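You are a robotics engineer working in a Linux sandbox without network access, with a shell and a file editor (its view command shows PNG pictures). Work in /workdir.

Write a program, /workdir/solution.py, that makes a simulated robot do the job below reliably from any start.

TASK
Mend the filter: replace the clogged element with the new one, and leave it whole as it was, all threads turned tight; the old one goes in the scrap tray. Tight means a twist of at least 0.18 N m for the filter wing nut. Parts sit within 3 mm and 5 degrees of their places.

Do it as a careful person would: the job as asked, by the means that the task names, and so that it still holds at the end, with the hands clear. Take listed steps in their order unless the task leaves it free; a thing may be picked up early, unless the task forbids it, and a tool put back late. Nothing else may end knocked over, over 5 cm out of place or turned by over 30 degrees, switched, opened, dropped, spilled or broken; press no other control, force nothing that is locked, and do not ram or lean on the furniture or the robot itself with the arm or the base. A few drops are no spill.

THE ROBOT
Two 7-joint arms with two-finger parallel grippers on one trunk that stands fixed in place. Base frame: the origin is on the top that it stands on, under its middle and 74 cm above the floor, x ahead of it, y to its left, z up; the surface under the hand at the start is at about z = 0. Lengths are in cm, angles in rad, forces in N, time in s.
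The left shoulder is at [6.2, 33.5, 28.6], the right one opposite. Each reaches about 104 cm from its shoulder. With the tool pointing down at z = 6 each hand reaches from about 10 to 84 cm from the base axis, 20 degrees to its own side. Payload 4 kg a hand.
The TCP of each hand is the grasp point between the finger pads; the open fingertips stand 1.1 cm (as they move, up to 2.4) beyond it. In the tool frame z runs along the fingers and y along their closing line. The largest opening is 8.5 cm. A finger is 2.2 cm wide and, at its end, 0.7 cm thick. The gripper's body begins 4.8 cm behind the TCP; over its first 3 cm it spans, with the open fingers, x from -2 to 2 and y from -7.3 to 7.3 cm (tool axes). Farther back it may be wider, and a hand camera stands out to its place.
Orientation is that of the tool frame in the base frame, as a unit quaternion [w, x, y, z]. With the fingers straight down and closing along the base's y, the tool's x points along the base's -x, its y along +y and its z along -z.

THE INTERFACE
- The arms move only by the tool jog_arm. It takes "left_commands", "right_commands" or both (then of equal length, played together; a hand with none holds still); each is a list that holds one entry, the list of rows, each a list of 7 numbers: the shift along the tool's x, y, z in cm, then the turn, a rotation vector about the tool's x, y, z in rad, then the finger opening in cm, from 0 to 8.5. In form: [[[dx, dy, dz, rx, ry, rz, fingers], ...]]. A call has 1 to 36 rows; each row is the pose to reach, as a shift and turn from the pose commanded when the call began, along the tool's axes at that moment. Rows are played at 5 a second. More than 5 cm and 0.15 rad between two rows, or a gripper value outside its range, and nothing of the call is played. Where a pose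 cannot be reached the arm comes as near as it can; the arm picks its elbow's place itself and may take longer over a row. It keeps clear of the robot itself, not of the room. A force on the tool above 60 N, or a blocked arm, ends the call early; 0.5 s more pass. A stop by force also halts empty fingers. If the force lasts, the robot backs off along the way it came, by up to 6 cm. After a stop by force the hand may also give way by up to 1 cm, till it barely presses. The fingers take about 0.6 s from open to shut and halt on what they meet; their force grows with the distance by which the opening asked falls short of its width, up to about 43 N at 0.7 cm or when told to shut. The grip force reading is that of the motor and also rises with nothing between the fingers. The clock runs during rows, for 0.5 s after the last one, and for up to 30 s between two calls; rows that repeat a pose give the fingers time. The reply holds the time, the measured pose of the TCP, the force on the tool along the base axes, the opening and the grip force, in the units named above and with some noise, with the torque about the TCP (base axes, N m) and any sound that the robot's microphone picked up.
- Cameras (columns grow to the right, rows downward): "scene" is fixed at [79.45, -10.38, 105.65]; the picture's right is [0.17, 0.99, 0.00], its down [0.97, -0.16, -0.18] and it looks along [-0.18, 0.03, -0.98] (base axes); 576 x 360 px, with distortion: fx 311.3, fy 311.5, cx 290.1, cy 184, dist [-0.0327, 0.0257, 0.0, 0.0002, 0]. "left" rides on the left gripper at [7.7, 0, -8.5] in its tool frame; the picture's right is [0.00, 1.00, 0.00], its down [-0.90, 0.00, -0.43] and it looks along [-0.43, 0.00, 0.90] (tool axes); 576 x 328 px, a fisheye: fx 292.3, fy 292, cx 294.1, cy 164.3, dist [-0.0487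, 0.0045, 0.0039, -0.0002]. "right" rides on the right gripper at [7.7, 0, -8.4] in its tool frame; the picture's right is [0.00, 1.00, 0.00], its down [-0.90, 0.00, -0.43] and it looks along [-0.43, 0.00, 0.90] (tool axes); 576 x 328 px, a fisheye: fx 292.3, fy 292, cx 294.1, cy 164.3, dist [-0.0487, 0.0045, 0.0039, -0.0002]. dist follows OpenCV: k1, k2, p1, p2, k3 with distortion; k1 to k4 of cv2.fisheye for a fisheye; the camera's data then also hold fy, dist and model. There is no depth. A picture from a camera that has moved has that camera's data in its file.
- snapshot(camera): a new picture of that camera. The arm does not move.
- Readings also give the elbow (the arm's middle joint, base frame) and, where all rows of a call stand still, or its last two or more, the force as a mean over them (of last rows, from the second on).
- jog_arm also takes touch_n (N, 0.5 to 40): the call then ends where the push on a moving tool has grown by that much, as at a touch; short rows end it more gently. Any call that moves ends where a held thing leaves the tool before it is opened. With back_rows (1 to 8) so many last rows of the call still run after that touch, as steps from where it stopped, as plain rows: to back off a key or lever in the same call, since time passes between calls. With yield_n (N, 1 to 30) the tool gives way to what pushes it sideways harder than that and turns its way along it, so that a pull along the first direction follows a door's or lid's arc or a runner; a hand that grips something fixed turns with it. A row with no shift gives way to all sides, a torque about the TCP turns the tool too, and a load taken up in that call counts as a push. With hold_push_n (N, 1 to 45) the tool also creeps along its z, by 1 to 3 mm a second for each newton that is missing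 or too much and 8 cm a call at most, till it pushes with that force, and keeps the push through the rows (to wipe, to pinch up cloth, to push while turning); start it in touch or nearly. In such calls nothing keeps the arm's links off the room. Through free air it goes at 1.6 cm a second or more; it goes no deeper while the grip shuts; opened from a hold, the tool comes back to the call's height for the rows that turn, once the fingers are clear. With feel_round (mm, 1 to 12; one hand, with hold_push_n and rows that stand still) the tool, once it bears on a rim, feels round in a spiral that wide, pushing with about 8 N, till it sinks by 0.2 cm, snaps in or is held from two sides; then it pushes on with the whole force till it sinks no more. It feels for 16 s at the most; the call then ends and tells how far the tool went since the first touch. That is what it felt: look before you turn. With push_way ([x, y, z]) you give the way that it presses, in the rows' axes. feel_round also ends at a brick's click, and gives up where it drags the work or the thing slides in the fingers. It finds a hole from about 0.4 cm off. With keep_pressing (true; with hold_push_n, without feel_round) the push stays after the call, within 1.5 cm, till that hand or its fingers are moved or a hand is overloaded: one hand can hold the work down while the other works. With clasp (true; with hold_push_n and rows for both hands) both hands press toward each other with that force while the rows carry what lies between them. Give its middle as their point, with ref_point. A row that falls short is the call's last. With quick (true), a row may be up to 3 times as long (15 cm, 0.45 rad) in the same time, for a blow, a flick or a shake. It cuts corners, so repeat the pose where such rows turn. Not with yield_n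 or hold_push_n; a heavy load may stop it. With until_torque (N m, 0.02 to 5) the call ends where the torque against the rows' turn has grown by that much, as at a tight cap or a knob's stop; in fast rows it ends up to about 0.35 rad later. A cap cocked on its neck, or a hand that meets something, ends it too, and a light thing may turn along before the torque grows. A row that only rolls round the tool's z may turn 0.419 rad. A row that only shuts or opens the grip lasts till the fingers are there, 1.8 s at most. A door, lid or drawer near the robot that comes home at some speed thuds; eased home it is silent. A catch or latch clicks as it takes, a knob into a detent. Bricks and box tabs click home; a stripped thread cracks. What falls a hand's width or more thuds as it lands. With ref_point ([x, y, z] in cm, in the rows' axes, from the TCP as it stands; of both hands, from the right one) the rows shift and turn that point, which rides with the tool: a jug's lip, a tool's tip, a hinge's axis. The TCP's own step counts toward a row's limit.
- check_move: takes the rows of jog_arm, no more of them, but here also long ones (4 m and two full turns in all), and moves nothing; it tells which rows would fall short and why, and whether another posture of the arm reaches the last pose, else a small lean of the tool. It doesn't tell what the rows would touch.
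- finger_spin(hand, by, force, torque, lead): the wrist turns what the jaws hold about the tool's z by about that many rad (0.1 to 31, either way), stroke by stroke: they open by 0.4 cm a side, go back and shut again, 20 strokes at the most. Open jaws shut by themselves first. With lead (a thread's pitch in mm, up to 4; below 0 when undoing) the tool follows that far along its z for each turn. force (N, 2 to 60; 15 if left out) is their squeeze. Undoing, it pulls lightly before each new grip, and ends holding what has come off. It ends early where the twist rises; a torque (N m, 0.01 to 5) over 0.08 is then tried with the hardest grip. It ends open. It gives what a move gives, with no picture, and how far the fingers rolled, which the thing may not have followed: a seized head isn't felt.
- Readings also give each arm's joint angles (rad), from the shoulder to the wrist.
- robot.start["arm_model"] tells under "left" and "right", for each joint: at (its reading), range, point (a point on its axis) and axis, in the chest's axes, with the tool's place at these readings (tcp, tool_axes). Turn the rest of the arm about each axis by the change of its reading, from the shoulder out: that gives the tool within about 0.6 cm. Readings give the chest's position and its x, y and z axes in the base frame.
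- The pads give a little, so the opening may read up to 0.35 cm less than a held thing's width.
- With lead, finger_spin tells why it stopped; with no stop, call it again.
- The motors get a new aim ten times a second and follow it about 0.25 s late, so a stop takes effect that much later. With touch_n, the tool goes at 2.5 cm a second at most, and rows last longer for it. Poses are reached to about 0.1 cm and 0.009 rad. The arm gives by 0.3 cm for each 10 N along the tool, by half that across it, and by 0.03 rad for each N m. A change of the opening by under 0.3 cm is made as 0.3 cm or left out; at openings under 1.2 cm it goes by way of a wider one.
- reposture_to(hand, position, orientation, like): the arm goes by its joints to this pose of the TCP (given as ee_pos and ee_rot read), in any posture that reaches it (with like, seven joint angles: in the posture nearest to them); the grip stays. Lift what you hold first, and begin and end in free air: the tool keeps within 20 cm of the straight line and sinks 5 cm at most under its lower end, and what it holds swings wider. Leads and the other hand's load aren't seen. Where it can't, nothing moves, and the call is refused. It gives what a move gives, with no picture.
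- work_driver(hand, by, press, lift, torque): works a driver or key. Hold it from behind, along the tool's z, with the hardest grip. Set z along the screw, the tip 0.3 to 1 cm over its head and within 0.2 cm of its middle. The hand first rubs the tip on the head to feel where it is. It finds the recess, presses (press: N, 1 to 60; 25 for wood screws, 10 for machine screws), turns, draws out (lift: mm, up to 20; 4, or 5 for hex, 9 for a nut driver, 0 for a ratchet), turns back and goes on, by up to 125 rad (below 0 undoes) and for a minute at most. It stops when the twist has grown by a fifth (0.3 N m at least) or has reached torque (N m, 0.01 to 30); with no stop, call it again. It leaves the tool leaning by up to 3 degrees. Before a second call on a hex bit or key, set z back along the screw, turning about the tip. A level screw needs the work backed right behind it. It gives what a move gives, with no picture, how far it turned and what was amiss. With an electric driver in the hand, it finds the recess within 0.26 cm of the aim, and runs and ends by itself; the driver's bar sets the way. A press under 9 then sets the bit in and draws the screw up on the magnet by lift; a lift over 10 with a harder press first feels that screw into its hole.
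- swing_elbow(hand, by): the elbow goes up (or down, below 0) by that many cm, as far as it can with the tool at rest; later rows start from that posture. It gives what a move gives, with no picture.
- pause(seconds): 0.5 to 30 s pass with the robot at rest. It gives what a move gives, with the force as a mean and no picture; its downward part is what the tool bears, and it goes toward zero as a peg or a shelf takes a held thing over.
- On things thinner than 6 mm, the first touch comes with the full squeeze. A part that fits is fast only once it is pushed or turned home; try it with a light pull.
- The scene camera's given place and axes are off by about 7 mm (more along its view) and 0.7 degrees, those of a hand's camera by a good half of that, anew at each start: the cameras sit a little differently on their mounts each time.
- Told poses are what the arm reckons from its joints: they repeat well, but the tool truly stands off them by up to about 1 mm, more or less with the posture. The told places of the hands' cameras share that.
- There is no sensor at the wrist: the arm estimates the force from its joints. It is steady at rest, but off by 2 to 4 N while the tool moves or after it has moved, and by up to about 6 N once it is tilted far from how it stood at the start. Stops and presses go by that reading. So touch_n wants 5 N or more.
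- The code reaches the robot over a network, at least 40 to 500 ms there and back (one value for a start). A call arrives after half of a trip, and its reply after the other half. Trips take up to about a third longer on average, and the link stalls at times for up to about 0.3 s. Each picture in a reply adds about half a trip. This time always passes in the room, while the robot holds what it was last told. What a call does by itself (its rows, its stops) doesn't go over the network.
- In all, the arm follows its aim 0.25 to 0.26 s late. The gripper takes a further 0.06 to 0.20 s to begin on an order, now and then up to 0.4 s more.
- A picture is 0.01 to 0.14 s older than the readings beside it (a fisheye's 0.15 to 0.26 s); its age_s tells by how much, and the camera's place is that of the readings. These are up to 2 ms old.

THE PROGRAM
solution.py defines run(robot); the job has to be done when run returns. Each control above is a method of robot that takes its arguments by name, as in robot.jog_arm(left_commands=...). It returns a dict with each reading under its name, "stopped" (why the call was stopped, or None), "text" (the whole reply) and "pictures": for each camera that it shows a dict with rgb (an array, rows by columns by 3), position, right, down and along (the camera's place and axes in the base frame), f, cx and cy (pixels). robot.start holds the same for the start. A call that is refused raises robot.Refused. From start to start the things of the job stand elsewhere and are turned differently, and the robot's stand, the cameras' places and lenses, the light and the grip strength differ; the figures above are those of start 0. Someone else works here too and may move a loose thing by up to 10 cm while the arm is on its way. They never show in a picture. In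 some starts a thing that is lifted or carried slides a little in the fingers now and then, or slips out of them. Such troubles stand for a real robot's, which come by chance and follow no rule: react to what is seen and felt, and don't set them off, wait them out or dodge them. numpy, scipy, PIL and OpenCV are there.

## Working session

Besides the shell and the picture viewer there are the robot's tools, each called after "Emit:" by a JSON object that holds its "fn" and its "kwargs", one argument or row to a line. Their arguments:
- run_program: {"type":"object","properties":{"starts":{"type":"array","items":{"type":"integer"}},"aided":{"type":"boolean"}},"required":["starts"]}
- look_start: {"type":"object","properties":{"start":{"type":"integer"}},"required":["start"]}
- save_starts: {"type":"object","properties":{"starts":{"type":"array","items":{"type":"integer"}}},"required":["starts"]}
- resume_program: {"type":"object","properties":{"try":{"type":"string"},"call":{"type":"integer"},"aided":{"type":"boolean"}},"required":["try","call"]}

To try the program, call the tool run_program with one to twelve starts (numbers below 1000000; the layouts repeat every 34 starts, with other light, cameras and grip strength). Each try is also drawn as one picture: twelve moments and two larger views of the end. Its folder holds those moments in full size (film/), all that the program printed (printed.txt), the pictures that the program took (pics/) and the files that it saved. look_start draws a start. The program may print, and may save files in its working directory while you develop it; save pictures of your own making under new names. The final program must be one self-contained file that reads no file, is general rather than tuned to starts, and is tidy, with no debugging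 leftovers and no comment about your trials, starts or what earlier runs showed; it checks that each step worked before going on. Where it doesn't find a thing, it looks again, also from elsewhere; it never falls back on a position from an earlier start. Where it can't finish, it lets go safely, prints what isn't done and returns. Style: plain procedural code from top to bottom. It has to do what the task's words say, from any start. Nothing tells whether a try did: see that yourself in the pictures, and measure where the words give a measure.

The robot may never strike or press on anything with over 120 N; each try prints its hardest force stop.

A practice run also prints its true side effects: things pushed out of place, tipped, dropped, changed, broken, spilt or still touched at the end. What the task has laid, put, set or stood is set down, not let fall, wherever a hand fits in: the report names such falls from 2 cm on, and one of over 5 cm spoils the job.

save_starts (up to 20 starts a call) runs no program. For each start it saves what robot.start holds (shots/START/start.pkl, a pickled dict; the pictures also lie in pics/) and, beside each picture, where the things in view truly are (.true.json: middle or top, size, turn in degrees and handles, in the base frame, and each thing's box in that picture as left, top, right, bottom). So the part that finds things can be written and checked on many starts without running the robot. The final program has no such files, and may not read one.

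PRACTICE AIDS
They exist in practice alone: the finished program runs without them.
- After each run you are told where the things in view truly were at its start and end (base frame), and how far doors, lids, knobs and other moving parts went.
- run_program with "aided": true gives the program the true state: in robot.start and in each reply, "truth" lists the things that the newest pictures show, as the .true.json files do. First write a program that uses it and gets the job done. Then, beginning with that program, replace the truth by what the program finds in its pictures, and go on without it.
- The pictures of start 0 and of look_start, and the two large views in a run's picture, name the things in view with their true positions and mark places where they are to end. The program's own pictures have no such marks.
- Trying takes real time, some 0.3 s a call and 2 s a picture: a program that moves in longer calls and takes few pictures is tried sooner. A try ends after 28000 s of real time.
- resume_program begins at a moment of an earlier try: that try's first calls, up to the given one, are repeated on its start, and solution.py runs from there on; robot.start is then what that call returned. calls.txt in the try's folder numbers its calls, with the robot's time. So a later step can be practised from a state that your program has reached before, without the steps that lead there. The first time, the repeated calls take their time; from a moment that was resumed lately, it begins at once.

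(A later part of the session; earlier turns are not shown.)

```bash
cd /workdir; cat dev/core.py
```

```text
"""Replace the clogged element of the oil filter.

The wing nut, the canister and the spring come off and are set aside on the board, the old
element goes into the scrap tray, and the filter is built up again round the new element.
The left hand works on the filter; the right one fetches what is too far for it.
Lengths are in cm, angles in rad, forces in N and twists in N m.
"""
import cv2
import numpy as np
from scipy.optimize import least_squares
from scipy.spatial.transform import Rotation as Rot


# ---------------------------------------------------------------- the things and the robot

def lathe(*profile):
    """Points on a solid of revolution, from its (radius, height) pairs."""
    return np.array([[r * np.cos(a), r * np.sin(a), z] for r, z in profile for a in np.arange(20) * np.pi / 10])


def element(pleats, caps):
    return [(caps, 1, lathe((2.68, 0), (2.68, 0.3))), (pleats, 2, lathe((2.55, 0.3), (2.55, 5.9))),
            (caps, 1, lathe((2.68, 5.9), (2.68, 6.2))), ('dark', 3, lathe((0.76, 6.3)))]


BOARD_SIZE, BOARD_TOP = np.array([68, 30]), 1.5
TRAY_SIZE, TRAY_FLOOR, TRAY_RIM = np.array([15, 14]), 1.9, 4.3
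PLATE_SIZE, PLATE_TOP = np.array([15, 12]), 2.3
BOWL_RADIUS, BOWL_TOP, SEAT, STUD_TOP = 4.5, 6.3, 5.5, 16.2
LEAFLET_TOP = 27
LEAD = 0.125 / (2 * np.pi)      # the nut's travel for each rad
FLAT = 0.35                     # a flat of the nut's hub lies at this angle to its wings
TIGHT = 0.45                    # twist aimed for: well over the 0.18 asked, as the reading is noisy

WING = np.array([[x, y, z] for y in (-0.25, 0.25)
                 for x, z in [(0.8, 0.4), (1.5, 0.65), (2.3, 1.2), (2.3, 2.3), (1.6, 2.35), (0.8, 1.3)]])

# radius, side, height: size as it stands and height of its axis as it lies; seat: its foot on the filter.
# width, span: what the fingers meet as it stands and as it lies; pinch: where, above its foot;
# depth: how far beyond the TCP that is.  face: height and radii of the circles on its top.
# shape: convex pieces as (colour, tint, points); pieces of unlike tint show an edge between them.
PARTS = {
    'wing nut': dict(
        radius=2.3, side=0.85, height=2.3, seat=15.5, width=1.7, span=4.6, pinch=0.75, depth=1.8,
        opening=5.6, face=(1.3, (0.85, 0.43)),
        shape=[('brass', 1, lathe((0.85, 0), (0.85, 1.3))), ('brass', 2, lathe((0.85, 1.3))),
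               ('brass', 3, lathe((0.43, 1.32))), ('brass', 1, WING), ('brass', 1, WING * [-1, 1, 1])]),
    'canister': dict(
        radius=3.75, side=3.75, height=10, seat=SEAT, width=2.9, span=7.4, pinch=9.5, depth=1.6,
        opening=6, face=(10, (1.48, 0.44)),
        shape=[('orange', 1, lathe((3.75, 0), (3.75, 7.6))), ('orange', 2, lathe((3.7, 7.7), (1.5, 9.2))),
               ('steel', 1, lathe((1.48, 9.6), (1.48, 10))), ('steel', 3, lathe((0.44, 10.1)))]),
    'spring': dict(
        radius=1.25, side=1.25, height=1.8, seat=11.7, width=2.4, span=2.4, pinch=0.9, depth=1.65,
        opening=5, wire=0.3, shape=[('steel', 1 + i % 2, lathe((1.1, 0.15 + 0.5 * i))) for i in range(4)]),
    'old element': dict(
        radius=2.68, side=2.68, height=6.2, seat=SEAT, width=5.25, span=5.2, pinch=6, depth=0.3,
        opening=7.8, face=(6.2, (2.68, 0.8)), shape=element('dark', 'dark')),
    'new element': dict(
        radius=2.68, side=2.68, height=6.2, seat=SEAT, width=5.25, span=5.2, pinch=6, depth=0.3,
        opening=7.8, face=(6.2, (2.68, 0.76)), shape=element('brass', 'steel'))}
NUT = PARTS['wing nut']
TINTS = [(0, 0, 0), (255, 0, 0), (0, 255, 0), (0, 0, 255)]

UPPER_ARM, FOREARM, WRIST = 42.1, 31.4, 31.0
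FINGERTIP, FINGER_HALF_WIDTH = 2.42, 1.1
PARKING = {'left': np.array([30., 48, 40]), 'right': np.array([30., -48, 40])}

now = {}        # the newest readings
shoulder = {}   # hand: its shoulder's place
aim = {}        # hand: the commanded (position, rotation)
opening = {}    # hand: the commanded finger opening
mount = {}      # camera: correction of its told pose (shift, rotation vector)
site = {}       # 'stud': xy; 'board' and 'tray': (centre, axes)
where = {}      # part: its place as dict(xy, floor, heading, lying)
held = {}       # the part in the fingers and how it is held; empty if there is none


class Trouble(Exception):
    """A step did not work."""


def wrap(angle, period=2 * np.pi):
    return (angle + period / 2) % period - period / 2


def ramp(value, low, high):
    return np.clip((value - low) / (high - low), 0, 1)


def distance(a, b):
    return np.linalg.norm(np.asarray(a)[..., :2] - np.asarray(b)[..., :2], axis=-1)


def at_height(xy, z):
    xy = np.asarray(xy, float)[..., :2]
    return np.concatenate([xy, np.broadcast_to(z, xy.shape[:-1])[..., None]], -1)


def inside(xy, centre, axes, size):
    """How far inside a rectangle the points are."""
    return (size / 2 - np.abs((xy - centre) @ axes.T)).min(-1)


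def on_stud(place):
    return distance(place['xy'], site['stud']) < 0.8 and place['floor'] >= SEAT


def floor_at(xy):
    """The height of what a part would stand on at these points."""
    centre, axes = site['board']
    z = np.where(inside(xy, centre, axes, BOARD_SIZE) > 0, BOARD_TOP, 0)
    z = np.where(inside(xy, *site['tray'], TRAY_SIZE) > 0, TRAY_FLOOR, z)
    z = np.where(inside(xy, site['stud'], axes, PLATE_SIZE) > 0, PLATE_TOP, z)
    return np.where(distance(xy, site['stud']) < BOWL_RADIUS, SEAT, z)


def middle(part, place):
    return at_height(place['xy'], place['floor'] + (PARTS[part]['side'] if place['lying'] else PARTS[part]['height'] / 2))


def attitude(place):
    """A standing nut's wings point along its heading, and so does the top of a lying part."""
    quarter = np.pi / 2 * place['lying']
    return Rot.from_euler('ZYZ', [place['heading'], quarter, quarter]).as_matrix()


def pieces(part, place):
    turn, centre = attitude(place), middle(part, place)
    return [(colour, tint, (points - [0, 0, PARTS[part]['height'] / 2]) @ turn.T + centre)
            for colour, tint, points in PARTS[part]['shape']]


def hand_balls(gap):
    """The hand as balls (x, y, z, radius) in the tool frame: ten for the fingers, then body and camera."""
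    finger = [(gap / 2 + 0.5, 1, 1.3), (gap / 2 + 0.6, -0.5, 1.3), (gap / 2 + 1, -2, 1.5),
              (gap / 2 + 1.8, -3.6, 1.7), (5.3, -6.5, 2.3)]
    body = [(0, 0, -7.5, 2.7), (7.7, 0, -10, 3.2), (0, 0, -13, 5), (0, 0, -20, 5.5), (0, 0, -28, 6)]
    return np.array([(0, side * y, z, r) for y, z, r in finger for side in (-1, 1)] + body)


def measured(hand):
    w, x, y, z = now[hand + '_ee_rot']
    return np.array(now[hand + '_ee_pos'], float), Rot.from_quat([x, y, z, w])


# ---------------------------------------------------------------- pictures

def camera_frame(pic):
    axes = np.array([pic['right'], pic['down'], pic['along']], float).T
    return pic['position'] + axes @ pic['fix'][:3], axes @ Rot.from_rotvec(pic['fix'][3:]).as_matrix()


def project(pic, points):
    eye, axes = camera_frame(pic)
    v, k = (points - eye) @ axes, pic['dist']
    r = np.hypot(v[..., 0], v[..., 1]) + 1e-9
    if pic['model'] == 'fisheye':
        t = np.minimum(np.arctan2(r, v[..., 2]), 1.5)
        bent = t * (1 + k[0] * t ** 2 + k[1] * t ** 4 + k[2] * t ** 6 + k[3] * t ** 8)
    else:
        t = np.minimum(r / np.maximum(v[..., 2], 1e-3), 2)
        bent = t * (1 + k[0] * t ** 2 + k[1] * t ** 4 + k[4] * t ** 6)
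    return v[..., :2] * (bent / r)[..., None] * [pic['f'], pic['fy']] + [pic['cx'], pic['cy']]


def level_grid(centre, z, cells, size):
    """A square of points at height z, so many cells to each side of the centre."""
    steps = np.arange(-cells, cells + 1) * size
    return at_height(np.dstack(np.meshgrid(centre[0] + steps, centre[1] + steps, indexing='ij')), z)


def sample(pic, names, points):
    """The named layers of a picture at a grid of points."""
    pixels = project(pic, points).astype(np.float32)
    return np.dstack([cv2.remap(pic[name], pixels, None, cv2.INTER_LINEAR) for name in names])


def colour_layers(rgb):
    """How much each pixel looks like each material; ratios of channels don't mind shadows."""
    red, green, blue = (cv2.GaussianBlur(rgb.astype(np.float32), (0, 0), 0.6) + 4).transpose(2, 0, 1)
    g, b = green / red, blue / red
    wood = (abs(g - 0.85) < 0.09) & (abs(b - 0.63) < 0.12) & (red > 90) & (red < 250)
    light = 200
    if wood.sum() > 500:
        g, b = g * 0.85 / np.median(g[wood]), b * 0.62 / np.median(b[wood])
        light = np.percentile(red[(abs(g - 0.85) < 0.15) & (b > 0.5)], 85)
    hue = (g - b) / np.maximum(1 - b, 0.05)
    table, warm = ramp(g, 1.02, 1.09), ramp(g, 0.8, 0.72)
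    spots = cv2.morphologyEx(blue, cv2.MORPH_TOPHAT, np.ones((21, 21)))
    glint = ramp(spots, 25, 55) * ramp(red, 235, 250) * ramp(b, 0.7, 0.8)
    layers = dict(green=table, red=warm * ramp(hue, 0.24, 0.17),
                  orange=warm * ramp(hue, 0.14, 0.2) * ramp(hue, 0.45, 0.38),
                  steel=np.maximum(glint, ramp(b, 0.67, 0.77) * (1 - table) * ramp(red, 257, 250)),
                  brass=np.maximum(0.6 * glint, ramp(b, 0.52, 0.42) * ramp(hue, 0.33, 0.42)),
                  dark=ramp(np.maximum(red, green) / light, 0.45, 0.25), tone=np.sqrt(rgb.astype(float)))
    return {name: layer.astype(np.float32) for name, layer in layers.items()}


def blank_out(pic, points):
    cv2.fillConvexPoly(pic['clear'], cv2.convexHull(np.int32(project(pic, points))), 0)


def look(robot, camera):
    """A new picture with its colour layers; 'clear' is 0 where the fingers hide the view."""
    now.update(robot.snapshot(camera=camera))
    pic = dict(now['pictures'][camera], fix=mount[camera])
    pic.update(colour_layers(pic['rgb']), clear=np.ones(pic['rgb'].shape[:2], np.float32))
    if camera != 'scene':
        tcp, turn = measured(camera)
        for *centre, radius in hand_balls(now[camera + '_finger_gap'])[:10]:
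            blank_out(pic, tcp + turn.apply(centre + radius * lathe((1, 0), (0.7, 0.7), (0.7, -0.7))))
    return pic


def edge_field(image, noise):
    """Edge directions as vectors of twice their angle, evened out for contrast."""
    image = cv2.GaussianBlur(image, (0, 0), 1)
    dx, dy = (cv2.Sobel(image, cv2.CV_32F, *order, scale=1 / 8) for order in ((0, 1), (1, 0)))
    xx, yy, xy = (dx * dx).sum(2), (dy * dy).sum(2), (dx * dy).sum(2)
    return np.dstack([xx - yy, 2 * xy]) / (2 * cv2.GaussianBlur(xx + yy, (0, 0), 3) + noise)[..., None]


def face_centre(pic, part, xy, foot, slack):
    """The exact centre of the circles on top of a standing part, or None if they are not near xy."""
    height, radii = PARTS[part]['face']
    size = 0.04
    half = int((max(radii) + 0.2) / size)
    grid = level_grid(xy, foot + height, half + int(slack / size) + 1, size)
    x, y, _ = level_grid((0, 0), 0, half, size).transpose(2, 0, 1)
    rings = sum(np.exp(-0.5 * ((np.hypot(x, y) - r) / size) ** 2) / np.sqrt(r) for r in radii)
    angle = 2 * np.arctan2(y, x)
    kernel = np.float32(np.dstack([rings * np.cos(angle), rings * np.sin(angle)]) / rings.sum())
    score = cv2.matchTemplate(edge_field(sample(pic, ['tone'], grid), 0.02), kernel, cv2.TM_CCORR)
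    i, j = np.unravel_index(score.argmax(), score.shape)
    if score[i, j] < 0.28 or min(i, j) == 0 or max(i, j) == len(score) - 1:
        return None
    between = [(a - c) / (2 * (a - 2 * b + c) - 1e-9) for a, b, c in (score[i - 1:i + 2, j], score[i, j - 1:j + 2])]
    return grid[i + half, j + half] + size * np.array([*between, 0])


def match(pic, part, place, headings, slack, cells):
    """Shift and turn a sketch of the part, so many cells across, till its colours and edges fit best."""
    spec = PARTS[part]
    size = np.hypot(2 * spec['radius'], spec['height']) / cells
    centre, eye = middle(part, place), camera_frame(pic)[0]
    names = sorted({colour for colour, _, _ in spec['shape']})
    half = int(cells * min(1.5, 0.6 * np.linalg.norm(centre - eye) / abs(eye[2] - centre[2]) + 0.15))
    grid = level_grid(centre, centre[2], half + slack, size)
    clear = sample(pic, ['clear'], grid)
    colours, edges = sample(pic, names, grid) * clear, edge_field(sample(pic, ['tone'], grid), 0.04) * clear
    fits = []
    for heading in headings:
        trial = dict(place, heading=heading)
        axis = attitude(trial)[:, 2]
        toward_eye = axis * np.sign((eye - centre) @ axis)
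        paint, sketch = np.zeros((2, 2 * half + 1, 2 * half + 1, 3), np.uint8)
        for colour, tint, points in sorted(pieces(part, trial), key=lambda piece: piece[2].mean(0) @ toward_eye):
            flat = eye + (points - eye) * (centre[2] - eye[2]) / (points - eye)[:, 2:] - centre
            hull = cv2.convexHull(np.int32(np.round(16 * (flat[:, 1::-1] / size + half))))
            for image, ink in ((paint, TINTS[1 + names.index(colour)]), (sketch, TINTS[tint])):
                if 'wire' in spec:
                    cv2.polylines(image, [hull], True, ink, round(spec['wire'] / size), cv2.LINE_8, 4)
                else:
                    cv2.fillConvexPoly(image, hull, ink, cv2.LINE_8, 4)
        paint = np.float32(paint[..., :len(names)] / 255)
        away = cv2.distanceTransform(np.uint8(paint.sum(2) == 0), cv2.DIST_L2, 3)
        around = np.float32((away > cells / 30) & (away < cells / 6))[..., None]
        contrast = (paint - 1.6 * around * paint.sum((0, 1)) / around.sum()) / paint.sum()
        lines = edge_field(np.float32(sketch), 1)
        by_edges = cv2.matchTemplate(edges, lines / (lines ** 2).sum(), cv2.TM_CCORR)
        score = (by_edges + cv2.matchTemplate(colours, contrast, cv2.TM_CCORR)) / 2
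        i, j = np.unravel_index(score.argmax(), score.shape)
        fits.append(dict(trial, xy=grid[i + half, j + half, :2], score=score[i, j], edges=by_edges[i, j]))
    return max(fits, key=lambda fit: fit['score'])


def fit_part(pic, part, xy, floor, lying, slack=16):
    """The best place near xy for the part, standing or lying on a floor of that height."""
    turns = 16 if lying else 8 if part == 'wing nut' else 1
    place = match(pic, part, dict(xy=xy, floor=floor, lying=lying), np.arange(turns) * np.pi / 8, slack, 40)
    for step in (0.13, 0.04):
        place = match(pic, part, place, place['heading'] + step * np.array([0, -1, 1, -2, 2][:turns]), 6, 56)
    return place


def without_decoys(pic, part):
    """The picture with the known things blanked out that share a colour with the part."""
    pic = dict(pic, clear=pic['clear'].copy())
    own = {colour for colour, _, _ in PARTS[part]['shape']}
    others = [piece for other in where if other != part for piece in pieces(other, where[other])]
    for side in (-1, 1):
        port = at_height(site['stud'] + side * 5.8 * site['board'][1][0], 4)
        others.append(('brass', 1, port + lathe((1.5, -1), (1.5, 1))))
    for colour, _, points in others:
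        if colour in own:
            blank_out(pic, points)
    return pic


def blobs(pic, part, grid, allowed):
    """Where the part's colours stand out in the grid, the likeliest first."""
    names = sorted({colour for colour, _, _ in PARTS[part]['shape']})
    names = [name for name in names if name != 'dark'] or names
    seen = (sample(pic, names, grid) * sample(pic, ['clear'], grid)).sum(2)
    near, far = cv2.GaussianBlur(seen, (0, 0), 3.5), cv2.GaussianBlur(seen, (0, 0), 8)
    rise = np.where(allowed, (near - far) / (far + 0.15), 0)
    found = []
    while len(found) < 12 and rise.max() > 0.1:
        found.append(grid[np.unravel_index(rise.argmax(), rise.shape)][:2])
        rise[distance(grid, found[-1]) < 1.2 * PARTS[part]['radius']] = 0
    return found


def behind_board(xy):
    """How far the points are beyond the board's back edge, where the leaflet stands."""
    centre, axes = site['board']
    return (xy - centre) @ axes[1] - BOARD_SIZE[1] / 2


def spot(pic, part, around, reach, ruled_out=()):
    """The best place for a loose part within reach of a point; its score tells how good that is."""
    pic, size = without_decoys(pic, part), PARTS[part]['radius'] / 5
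    xy = level_grid(around, 0, int(reach / size) + 15, size)[..., :2]
    allowed = (distance(xy, around) < reach) & (inside(xy, *site['board'], BOARD_SIZE) > -25)
    allowed &= behind_board(xy) < 12
    for wrong in ruled_out:
        allowed &= distance(xy, wrong) > 1.5
    best = dict(score=0)
    for blob in blobs(pic, part, at_height(xy, floor_at(xy) + PARTS[part]['height'] / 2), allowed):
        for lying in (False, True):
            place = fit_part(pic, part, blob, float(floor_at(blob)), lying)
            if place['score'] > best['score']:
                best = place
    return best


def fit_rectangle(pics, colour, sign, z, size, around, reach):
    """The rectangle with the colour inside (sign 1) or round it (sign -1): centre, axes and score."""
    cell, band = 0.5, 3
    half = int((np.hypot(*size) / 2 + band) / cell)
    grid = level_grid(around, z, half + int(reach / cell), cell)
    seen, count = np.zeros((2, *grid.shape[:2]))
    for pic in pics:
        layer, clear = sample(pic, [colour, 'clear'], grid).transpose(2, 0, 1)
        seen, count = seen + layer * clear, count + clear
    seen = np.float32(seen / np.maximum(count, 0.5))
    offsets = level_grid((0, 0), 0, half, cell)[..., :2]
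    fits = []
    for angle in np.arange(0, np.pi, 0.025):
        axes = np.array([[np.cos(angle), np.sin(angle)], [-np.sin(angle), np.cos(angle)]])
        depth = inside(offsets, 0, axes, size)
        kernel = np.float32(sign * np.clip(depth / cell, -1, 1) * (abs(depth) < band))
        score = cv2.matchTemplate(seen, kernel / kernel[kernel > 0].sum(), cv2.TM_CCORR)
        i, j = np.unravel_index(score.argmax(), score.shape)
        fits.append((grid[i + half, j + half, :2], axes, score[i, j]))
    return max(fits, key=lambda fit: fit[2])
```

```bash
cd /workdir; cat dev/aided2.py; cat dev/off.py dev/ring.py dev/all.py dev/logs.py; ls runs | tail -30
```

```text
import numpy as np, cv2, pickle
from scipy.spatial.transform import Rotation as Rot

SHOULDER = {'left': np.array([6.2, 33.5, 28.6]), 'right': np.array([6.2, -33.5, 28.6])}
BOARD, SEAT, STUD_TOP = 1.5, 5.5, 16.2
PARTS = {
    'nut': dict(width=1.68, hold=2.55, open=5.6, face=1.6, radius=2.3, height=2.3, name='filter wing nut'),
    'canister': dict(width=3.0, hold=11.1, open=6., face=10, radius=3.75, height=10, name='filter canister'),
    'spring': dict(width=2.48, hold=2.55, open=5., face=1.8, radius=1.25, height=1.8, name='filter spring'),
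    'old': dict(width=5.2, hold=6.3, open=7.8, face=6.2, radius=2.7, height=6.2, name='clogged element'),
    'new': dict(width=5.2, hold=6.3, open=7.8, face=6.2, radius=2.7, height=6.2, name='new element')}
now, aim, opening, LOG, TRUE, where = {}, {}, {}, [], {}, {}
class Lost(Exception): pass
def note(r):
    now.update(r)
    for t in r.get('truth', []):
        if 'centre' in t: TRUE[t['name']] = t
    return r
def wrap(a, period=2 * np.pi): return (a + period / 2) % period - period / 2
def measured(hand):
    w, x, y, z = now[hand + '_ee_rot']
    return np.array(now[hand + '_ee_pos'], float), Rot.from_quat([x, y, z, w])
def upright(yaw): return Rot.from_rotvec([0, 0, yaw]) * Rot.from_rotvec([0, np.pi, 0])
def easy_yaw(hand, p): return np.arctan2(p[1] - SHOULDER[hand][1], p[0] - SHOULDER[hand][0]) + np.pi
def yaw_now(hand):
    p, R = aim[hand]; y = R.apply([0, 1, 0])
    guess = easy_yaw(hand, p) + now[hand + '_joint angles'][6] * (1 if hand == 'right' else -1)
    return guess + wrap(np.arctan2(-y[0], y[1]) - guess)
def play(robot, hand, way, **kw):
    p0, R0 = aim[hand]
    rows = [[*R0.inv().apply(p - p0), *(R0.inv() * R).as_rotvec(), opening[hand]] for p, R in way]
    r = note(robot.jog_arm(**{hand + '_commands': [np.array(rows, float).tolist()]}, **kw))
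    p, R = measured(hand); p1, R1 = way[-1]
    k = 1 if r['stopped'] or np.linalg.norm(p - p1) > 0.4 else 0.3
    aim[hand] = p1 + k * (p - p1), R1 * Rot.from_rotvec(k * (R1.inv() * R).as_rotvec())
    extra = [l for l in r['text'].split('\n') if not l.startswith(('left_', 'right_', 'chest', 'clock')) and 'joints allow' not in l and 'force on the tool changed' not in l and 'torque grew' not in l]
    if extra: print('   !!', now['clock'], extra)
    return r
def move(robot, hand, p=None, yaw=None, lean=0., gap=None, step=3., turn=0.14, **kw):
    if gap is not None: opening[hand] = gap
    p0, R0 = aim[hand]; y0 = yaw_now(hand)
    p = p0 if p is None else np.array(p, float)
    yaw = y0 if yaw is None else yaw
    t0 = (upright(y0).inv() * R0).as_rotvec(); t1 = np.array([0, lean, 0.])
    n = int(max(1, np.ceil(np.linalg.norm(p - p0) / step), np.ceil(np.hypot(yaw - y0, np.linalg.norm(t1 - t0)) / turn)))
    way = [(p0 + (p - p0) * u, upright(y0 + (yaw - y0) * u) * Rot.from_rotvec(t0 + (t1 - t0) * u)) for u in np.arange(1, n + 1) / n]
    way.append(way[-1])
    for part in np.array_split(np.arange(n + 1), int(max(np.ceil((n + 1) / 36), np.ceil(abs(yaw - y0) / 2.6)))):
        r = play(robot, hand, [way[i] for i in part], **kw)
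        if r['stopped']: break
    return r['stopped']
def roll(robot, hand, by, rise=0., step=0.35, **kw):
    n = int(np.ceil(abs(by) / step)); us = np.minimum(np.arange(1, n + 2) / n, 1)
    rows = [[0, 0, -rise * u, 0, 0, -by * u, opening[hand]] for u in us]
    r = note(robot.jog_arm(**{hand + '_commands': [np.array(rows, float).tolist()]}, **kw))
    p, R = aim[hand]
    aim[hand] = measured(hand) if r['stopped'] or kw.get('hold_push_n') else (p + [0, 0, rise], R * Rot.from_rotvec([0, 0, -by]))
    return r['stopped']
def fingers(robot, hand, gap):
    opening[hand] = gap
    note(robot.jog_arm(**{hand + '_commands': [[[0, 0, 0, 0, 0, 0, gap]] * 2]}))
    return now[hand + '_finger_gap']
def snap(robot, cam, tag, hand=None):
    r = note(robot.snapshot(camera=cam)); hand = hand or cam
    LOG.append(dict(tag=tag, cam=cam, pic=r['pictures'][cam], truth=r.get('truth'), tcp=now[hand + '_ee_pos'], rot=now[hand + '_ee_rot'], gap=now[hand + '_finger_gap'], t=now['clock']))
def xy(part): return np.array(TRUE[PARTS[part]['name']]['centre'][:2])
def tell(tag, hand, part):
    t = TRUE[PARTS[part]['name']]; p, R = measured(hand)
    print(tag, part, 't', now['clock'], 'tcp', p, 'gap', now[hand + '_finger_gap'], 'rel', np.round(R.inv().apply(np.array(t['centre']) - p), 1), 'true', t['centre'], t['yaw'], 'tilt', t['tilt'])
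def lean_for(hand, q, z):
    d = np.linalg.norm(np.array(q[:2]) - SHOULDER[hand][:2])
    for lean in np.arange(0, 0.8, 0.05):
        if np.hypot(d - 31 * np.sin(lean), z + 31 * np.cos(lean) - 28.6) < 71.5: break
    return lean
def dist(hand, q): return np.linalg.norm(np.array(q[:2]) - SHOULDER[hand][:2])
def rise(robot, hand, z, lean=0.):
    p = aim[hand][0]
    return move(robot, hand, [p[0], p[1], z], lean=lean, step=1.5)
def park(robot, hand):
    p = aim[hand][0]; lean = lean_for(hand, p, 34)
    if p[2] < 33: move(robot, hand, [p[0], p[1], 34], lean=lean)
    q = [30, 48 * np.sign(SHOULDER[hand][1]), 40]
    move(robot, hand, q, easy_yaw(hand, q), gap=8.5)
def overlook(robot, hand, q, tag):
    move(robot, hand, [*q, 26], easy_yaw(hand, q), max(0.3, lean_for(hand, q, 26))); snap(robot, hand, tag)
def wing_yaw(hand, q, off):
    y = np.radians(TRUE['filter wing nut']['yaw']) + off; e = easy_yaw(hand, q)
    return e + wrap(y - e, np.pi)
def pick(robot, hand, part):
    P = PARTS[part]; opening[hand] = P['open']
    overlook(robot, hand, where[part], 'over ' + part); q = xy(part)
    if np.linalg.norm(q - where[part]) > 1: print('MOVED', part, where[part], q)
    lean = lean_for(hand, q, 18)
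    for i in range(4):
        yaw = wing_yaw(hand, q, -0.35) if part == 'nut' else easy_yaw(hand, q)
        if i == 0: move(robot, hand, [*q, 22], yaw, lean_for(hand, q, 22))
        move(robot, hand, [*q, BOARD + P['height'] + 5], yaw, lean); snap(robot, hand, 'near ' + part)
        if np.linalg.norm(xy(part) - q) < 0.3: break
        print('MOVED late', part, q, xy(part)); q = xy(part)
    if TRUE[P['name']]['tilt'] > 10: raise Lost('lying')
    move(robot, hand, [*q, BOARD + P['hold']], yaw, lean, step=1); snap(robot, hand, 'around ' + part)
    fingers(robot, hand, 0); snap(robot, hand, 'gripped ' + part); tell('picked', hand, part)
    return lean
def carry(robot, hand, part, q, z, lean=0., yaw=None):
    yaw = easy_yaw(hand, q) if yaw is None else yaw
    p = aim[hand][0]; s = None
    if p[2] < z - 0.5:
        d = dist(hand, p); pull = min(1, np.sqrt(71.5 ** 2 - (z + 31 * np.cos(lean) - 28.6) ** 2) / (d - 31 * np.sin(lean))) if p[2] < 13 and np.linalg.norm(p[:2] - where['stud']) > 1 else 1
        s = move(robot, hand, [*(SHOULDER[hand][:2] + (p[:2] - SHOULDER[hand][:2]) * pull), z], lean=lean, step=1.5)
    if not s:
        snap(robot, hand, 'lifted ' + part); tell('lifted', hand, part)
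        s = move(robot, hand, [*q, z], yaw, lean, step=2)
    snap(robot, hand, 'carried ' + part); tell('carried', hand, part)
    if s or abs(now[hand + '_finger_gap'] - PARTS[part]['width']) > 0.4:
        print('DROPPED', part, s); note(robot.pause(seconds=2)); snap(robot, 'scene', 'dropped ' + part, hand); snap(robot, hand, 'dropped ' + part); tell('dropped', hand, part)
        opening[hand] = 7; rise(robot, hand, 26); overlook(robot, hand, xy(part), 'fallen ' + part); tell('fallen', hand, part)
        raise Lost(part)
def lower(robot, hand, part, q, foot, lean=0.):
    z = foot + PARTS[part]['hold']
    s = move(robot, hand, [*q, z + 1.2], lean=lean, step=0.5, touch_n=8)
    if s and 'force' not in s: raise Lost(s)
    for i in range(3):
        s = move(robot, hand, [*q, z - 0.5], lean=lean, step=0.12, touch_n=6)
        if measured(hand)[0][2] < z + 0.2: break
    snap(robot, hand, 'down ' + part); tell('down %.2f' % (measured(hand)[0][2] - z), hand, part)
def release(robot, hand, part, lean=0.):
    fingers(robot, hand, PARTS[part]['open']); p = aim[hand][0]
    rise(robot, hand, p[2] + 5, lean); snap(robot, hand, 'left ' + part); tell('released', hand, part)
    where[part] = p[:2]
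    rise(robot, hand, 22, max(lean, lean_for(hand, p, 22)))
def free_spot(hands, part):
    b = TRUE['oil filter parts board']; a = np.radians(b['yaw']); u = np.array([np.cos(a), np.sin(a)]); v = np.array([-u[1], u[0]])
    best = None
    for s in np.arange(-29, 30, 1.):
        for t in np.arange(-10, 9, 1.):
            q = np.array(b['centre'][:2]) + s * u + t * v
            c = [np.linalg.norm(q - where['stud']) - 8, np.linalg.norm(q - where['tray']) - 9.5] + [np.linalg.norm(q - where[k]) - PARTS[k]['radius'] for k in where if k in PARTS and k != part]
            if any(not 30 < dist(h, q) < 64 for h in hands): continue
            score = min(min(c), 8) - 0.05 * np.linalg.norm(q - where['stud'])
            if best is None or score > best[0]: best = score, q
    print('spot', part, best); return best[1]
def job(robot):
    note(robot.start)
    for h in SHOULDER: aim[h] = measured(h); opening[h] = 8.5
    h = 'left'; park(robot, 'right')
    F = where['stud'] = xy('canister'); where['new'] = xy('new')
    opening[h] = 5.6
    move(robot, h, [*F, 32], easy_yaw(h, F), 0.35); snap(robot, h, 'over filter'); snap(robot, 'scene', 'scene', h)
    where['tray'] = np.array(TRUE['scrap tray']['centre'][:2])
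    e = easy_yaw(h, F)
    for z, a in ((27, 0), (27, 1.5), (20.5, 1.5), (20.5, 0), (20.5, -1.5), (27, -1.5)):
        move(robot, h, [*F, z], e + a); snap(robot, h, 'calib')
    y = e - np.pi / 2 + (np.radians(TRUE['filter wing nut']['yaw']) + 0.35 - e + np.pi / 2) % np.pi
    if y > e + 1.2: y -= np.pi
    turned = 0
    move(robot, h, [*F, 21], y)
    while True:
        z = 15.5 + min(0.7, turned / 2 / np.pi * 0.125) + 2.55
        move(robot, h, [*F, z], y); g = fingers(robot, h, 0); by = e + np.pi / 2 - y
        if turned > 11.6 * np.pi: by = np.pi / 2
        roll(robot, h, by, by / 2 / np.pi * 0.125); turned += by
        if turned > 12 * np.pi or by == np.pi / 2: break
        fingers(robot, h, 5.6)
        if turned < 7: snap(robot, h, 'stroke'); tell('undo', h, 'nut')
        roll(robot, h, -np.pi); y = e - np.pi / 2
    snap(robot, h, 'gripped nut')
    q = free_spot([h], 'nut'); carry(robot, h, 'nut', q, 21); lower(robot, h, 'nut', q, BOARD); release(robot, h, 'nut')
    for part, foot in (('canister', SEAT), ('spring', 11.7), ('old', SEAT)):
        P = PARTS[part]
        move(robot, h, [*F, 22], e, gap=P['open']); snap(robot, h, 'stack ' + part)
        move(robot, h, [*F, foot + P['hold']], e, step=1); snap(robot, h, 'around stack ' + part); fingers(robot, h, 0); snap(robot, h, 'gripped ' + part); tell('picked', h, part)
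        q = where['tray'] if part == 'old' else free_spot([h], part)
        carry(robot, h, part, q, 17.3 + P['hold']); lower(robot, h, part, q, 1.9 if part == 'old' else BOARD); release(robot, h, part)
    move(robot, h, [*F, 22], e); snap(robot, h, 'stack bare')
    if dist(h, where['new']) > 67:
        g = min(SHOULDER, key=lambda k: dist(k, where['new']))
        if g != h: park(robot, h); move(robot, g, [*where['new'], 34], easy_yaw(g, where['new']), 0.5)
        lean = pick(robot, g, 'new'); q = free_spot({h, g}, 'new')
        carry(robot, g, 'new', q, 23.6, lean); lower(robot, g, 'new', q, BOARD, lean); release(robot, g, 'new', lean)
        if g != h: park(robot, g); move(robot, h, [*where['new'], 34], easy_yaw(h, where['new']), 0.4)
    for part, foot in (('new', SEAT), ('spring', 11.7), ('canister', SEAT)):
        P = PARTS[part]; lean = pick(robot, h, part)
        carry(robot, h, part, F, 17.3 + P['hold'], lean); lower(robot, h, part, F, foot, lean); release(robot, h, part, lean); del where[part]
    lean = pick(robot, h, 'nut')
    if lean: raise Lost('lean')
    carry(robot, h, 'nut', F, 20.5, yaw=e + np.pi / 2); lower(robot, h, 'nut', F, 16.15)
    zt = measured(h)[0][2]
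    roll(robot, h, -np.pi, step=0.2, hold_push_n=4); z0 = measured(h)[0][2]; f0 = now[h + '_wrist_force'][2]
    p = aim[h][0]; play(robot, h, [(p + [0, 0, d], aim[h][1]) for d in (.15, .3, .45, .45, .45)]); print('pull', zt, z0, measured(h)[0][2] - z0, f0, now[h + '_wrist_force'][2])
    move(robot, h, [*F, z0])
    for i in range(10):
        fingers(robot, h, 5.6)
        if i in (0, 9): snap(robot, h, 'stroke'); tell('screw', h, 'nut')
        roll(robot, h, np.pi); move(robot, h, [*F, max(18.05, z0 - 0.0625 * i)], e + np.pi / 2); fingers(robot, h, 0)
        s = roll(robot, h, -np.pi if i < 9 else -1.5, -0.0625 if i < 9 else 0, until_torque=0.6)
        print('stroke', i, now[h + '_torque'][2], now[h + '_finger_gap'], bool(s))
    T = []
    for i in range(24):
        roll(robot, h, -0.1, step=0.1); T.append(now[h + '_torque'][2]); print('step', i, T[-1], now[h + '_finger_gap'])
        if i > 3 and T[-1] - np.mean(T[:4]) > 0.7: break
    note(robot.pause(seconds=1)); print('held twist', now[h + '_torque'][2])
    fingers(robot, h, 5.6); print('released twist', now[h + '_torque'][2]); rise(robot, h, 23); snap(robot, h, 'end'); tell('end', h, 'nut'); park(robot, h)
import builtins
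OUT = []
def print(*a):
    l = ' '.join(map(str, a)); OUT.append(l)
    if l.startswith(('   !!', 'MOVED', 'DROP', 'LOST', 'fallen')): builtins.print(l[:200])
def run(robot):
    try: job(robot)
    except Lost as e: print('LOST', e)
    finally:
        for l in LOG: l['pic']['rgb'] = cv2.imencode('.png', l['pic']['rgb'])[1]
        open('out.txt', 'w').write('\n'.join(OUT))
        pickle.dump(LOG, open('log.pkl', 'wb'))
import sys,time; sys.path.insert(0,'/workdir/dev')
from all import *
import core as C
from core import *
np.set_printoptions(precision=2,suppress=True,linewidth=200)
NAME={'wing nut':'filter wing nut','canister':'filter canister','spring':'filter spring','old element':'clogged element','new element':'new element'}
class Fake:
    def __init__(s,l): s.l=l
    def snapshot(s,camera):
        l=s.l; r={'pictures':{camera:{k:v for k,v in l['pic'].items() if k!='fix'}}}
        if camera!='scene': r.update({camera+'_ee_pos':l['tcp'],camera+'_ee_rot':l['rot'],camera+'_finger_gap':l['gap']})
        return r
def pic_of(l):
    mount[l['cam']]=np.array(l['pic'].get('fix',np.zeros(6)))
    return look(Fake(l),l['cam'])
def set_site(start):
    T={}
    for i in range(start%34,start%34+1):
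        for cam in ('scene','left','right'):
            for t in json.load(open(f'/workdir/shots/{i}/pics/000_{cam}.true.json'))['things']:
                if 'centre' in t: T[t['name']]=t
    b=T['oil filter base'] if 'oil filter base' in T else T['filter canister']; a=np.radians(b['yaw']); ax=np.array([[np.cos(a),np.sin(a)],[-np.sin(a),np.cos(a)]]); F=np.array(b['centre'][:2])
    site.update(stud=F,board=(F+3*ax[1],ax),tray=(F+23.5*ax[0]+8*ax[1],ax))
def start_of(l): return int(l['run'].split('start')[-1].replace('shot',''))
def set_where(l):
    where.clear()
    for p,n in NAME.items():
        t=true(l,n)
        if t and t['tilt']<10: where[p]=dict(xy=np.array(t['centre'][:2]),floor=t['foot_top_z'][0],lying=False,heading=np.radians(t['yaw']))
from cam import *
from scipy.optimize import least_squares
def ring_centre(pic, guess, z, radii, reach, res=0.04, show=False):
    half = reach + max(radii) + 0.3
    P = plane(guess, z, half, res)
    img = cv2.GaussianBlur(np.sqrt(sample(pic, pic['rgb'].astype(np.float32), P)), (0, 0), 1.0)
    g = cv2.Sobel(img, cv2.CV_32F, 0, 1, scale=1 / 8) + 1j * cv2.Sobel(img, cv2.CV_32F, 1, 0, scale=1 / 8)
    power = (np.abs(g) ** 2).sum(2)
    edge = (g ** 2).sum(2) / (2 * cv2.GaussianBlur(power, (0, 0), 3) + 0.02)
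    n = int((max(radii) + 0.2) / res); a = np.arange(-n, n + 1) * res
    w = a[:, None] + 1j * a[None, :]
    k = sum(np.exp(-0.5 * ((abs(w) - r) / res) ** 2) / np.sqrt(r) for r in radii)
    k = k / k.sum() * np.exp(2j * np.angle(w))
    two = lambda c: np.dstack([c.real, c.imag]).astype(np.float32)
    s = cv2.matchTemplate(two(edge), two(k), cv2.TM_CCORR)
    i, j = np.add(np.unravel_index(s[1:-1, 1:-1].argmax(), np.subtract(s.shape, 2)), 1)
    sub = lambda a, b, c: np.clip((a - c) / (2 * (a - 2 * b + c) - 1e-9), -.5, .5)
    return P[i + n, j + n] + [res * sub(*s[i - 1:i + 2, j]), res * sub(*s[i, j - 1:j + 2]), 0], s[i, j]
def calibrate(pics, pts, z, zs=0.03):
    px = [project(p, q, np.zeros(6)) for p, q in zip(pics, pts)]
    def f(v):
        return np.concatenate([np.ravel([project(p, v[6:], v[:6]) - u for p, u in zip(pics, px)]) / 0.4, v[:3] / 0.25, v[3:6] / 0.005, [(v[8] - z) / zs]])
    r = least_squares(f, np.r_[np.zeros(6), np.mean(pts, 0)], loss='soft_l1')
    return r.x[:6], r.x[6:], r.fun[:2 * len(pics)] * 0.4
import sys,glob,os,pickle; sys.path.insert(0,'/workdir/dev')
from logs import *
def runs(pref=('015_','016_')):
    out=[]
    for d in sorted(glob.glob('/workdir/runs/*')):
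        n=os.path.basename(d)
        if n.startswith(tuple(pref)) and os.path.exists(d+'/log.pkl'): out+=load(n)
    return out
def true(l,name):
    for t in l['truth'] or []:
        if t['name']==name and 'centre' in t: return t
import json, numpy as np
def shots(rng=range(34)):
    out=[]
    for i in rng:
        s=pickle.load(open(f'/workdir/shots/{i}/start.pkl','rb'))
        for cam,pic in s['pictures'].items():
            out.append(dict(run=f'shot{i}',tag='start',cam=cam,pic=pic,truth=json.load(open(f'/workdir/shots/{i}/pics/000_{cam}.true.json'))['things'],gap=8.5))
    return out
import pickle,cv2,numpy as np
def load(run):
    L=pickle.load(open(f'runs/{run}/log.pkl','rb'))
    for l in L:
        l['pic']['rgb']=cv2.imdecode(l['pic']['rgb'],1); l['run']=run
    return L
def mont(ims,cols,out,labels=None):
    h=max(i.shape[0] for i in ims);w=max(i.shape[1] for i in ims)
    W=np.zeros((h*((len(ims)+cols-1)//cols),w*cols,3),np.uint8)
    for k,i in enumerate(ims):
        i=np.ascontiguousarray(i if i.ndim==3 else np.dstack([i]*3)).astype(np.uint8)
        if labels: cv2.putText(i,str(labels[k]),(2,11),0,0.38,(0,255,255),1)
        W[h*(k//cols):h*(k//cols)+i.shape[0],w*(k%cols):w*(k%cols)+i.shape[1]]=i
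    cv2.imwrite(out,W[...,::-1])
002_start1
004_start1
005_start1
006_start1
007_start1
008_start1
009_start1
010_start1
011_start1
012_start1
013_start1
014_start1
015_start0
015_start12
016_start19
016_start2
016_start20
016_start22
016_start26
016_start27
016_start3
016_start30
016_start32
016_start4
016_start6
016_start8
```

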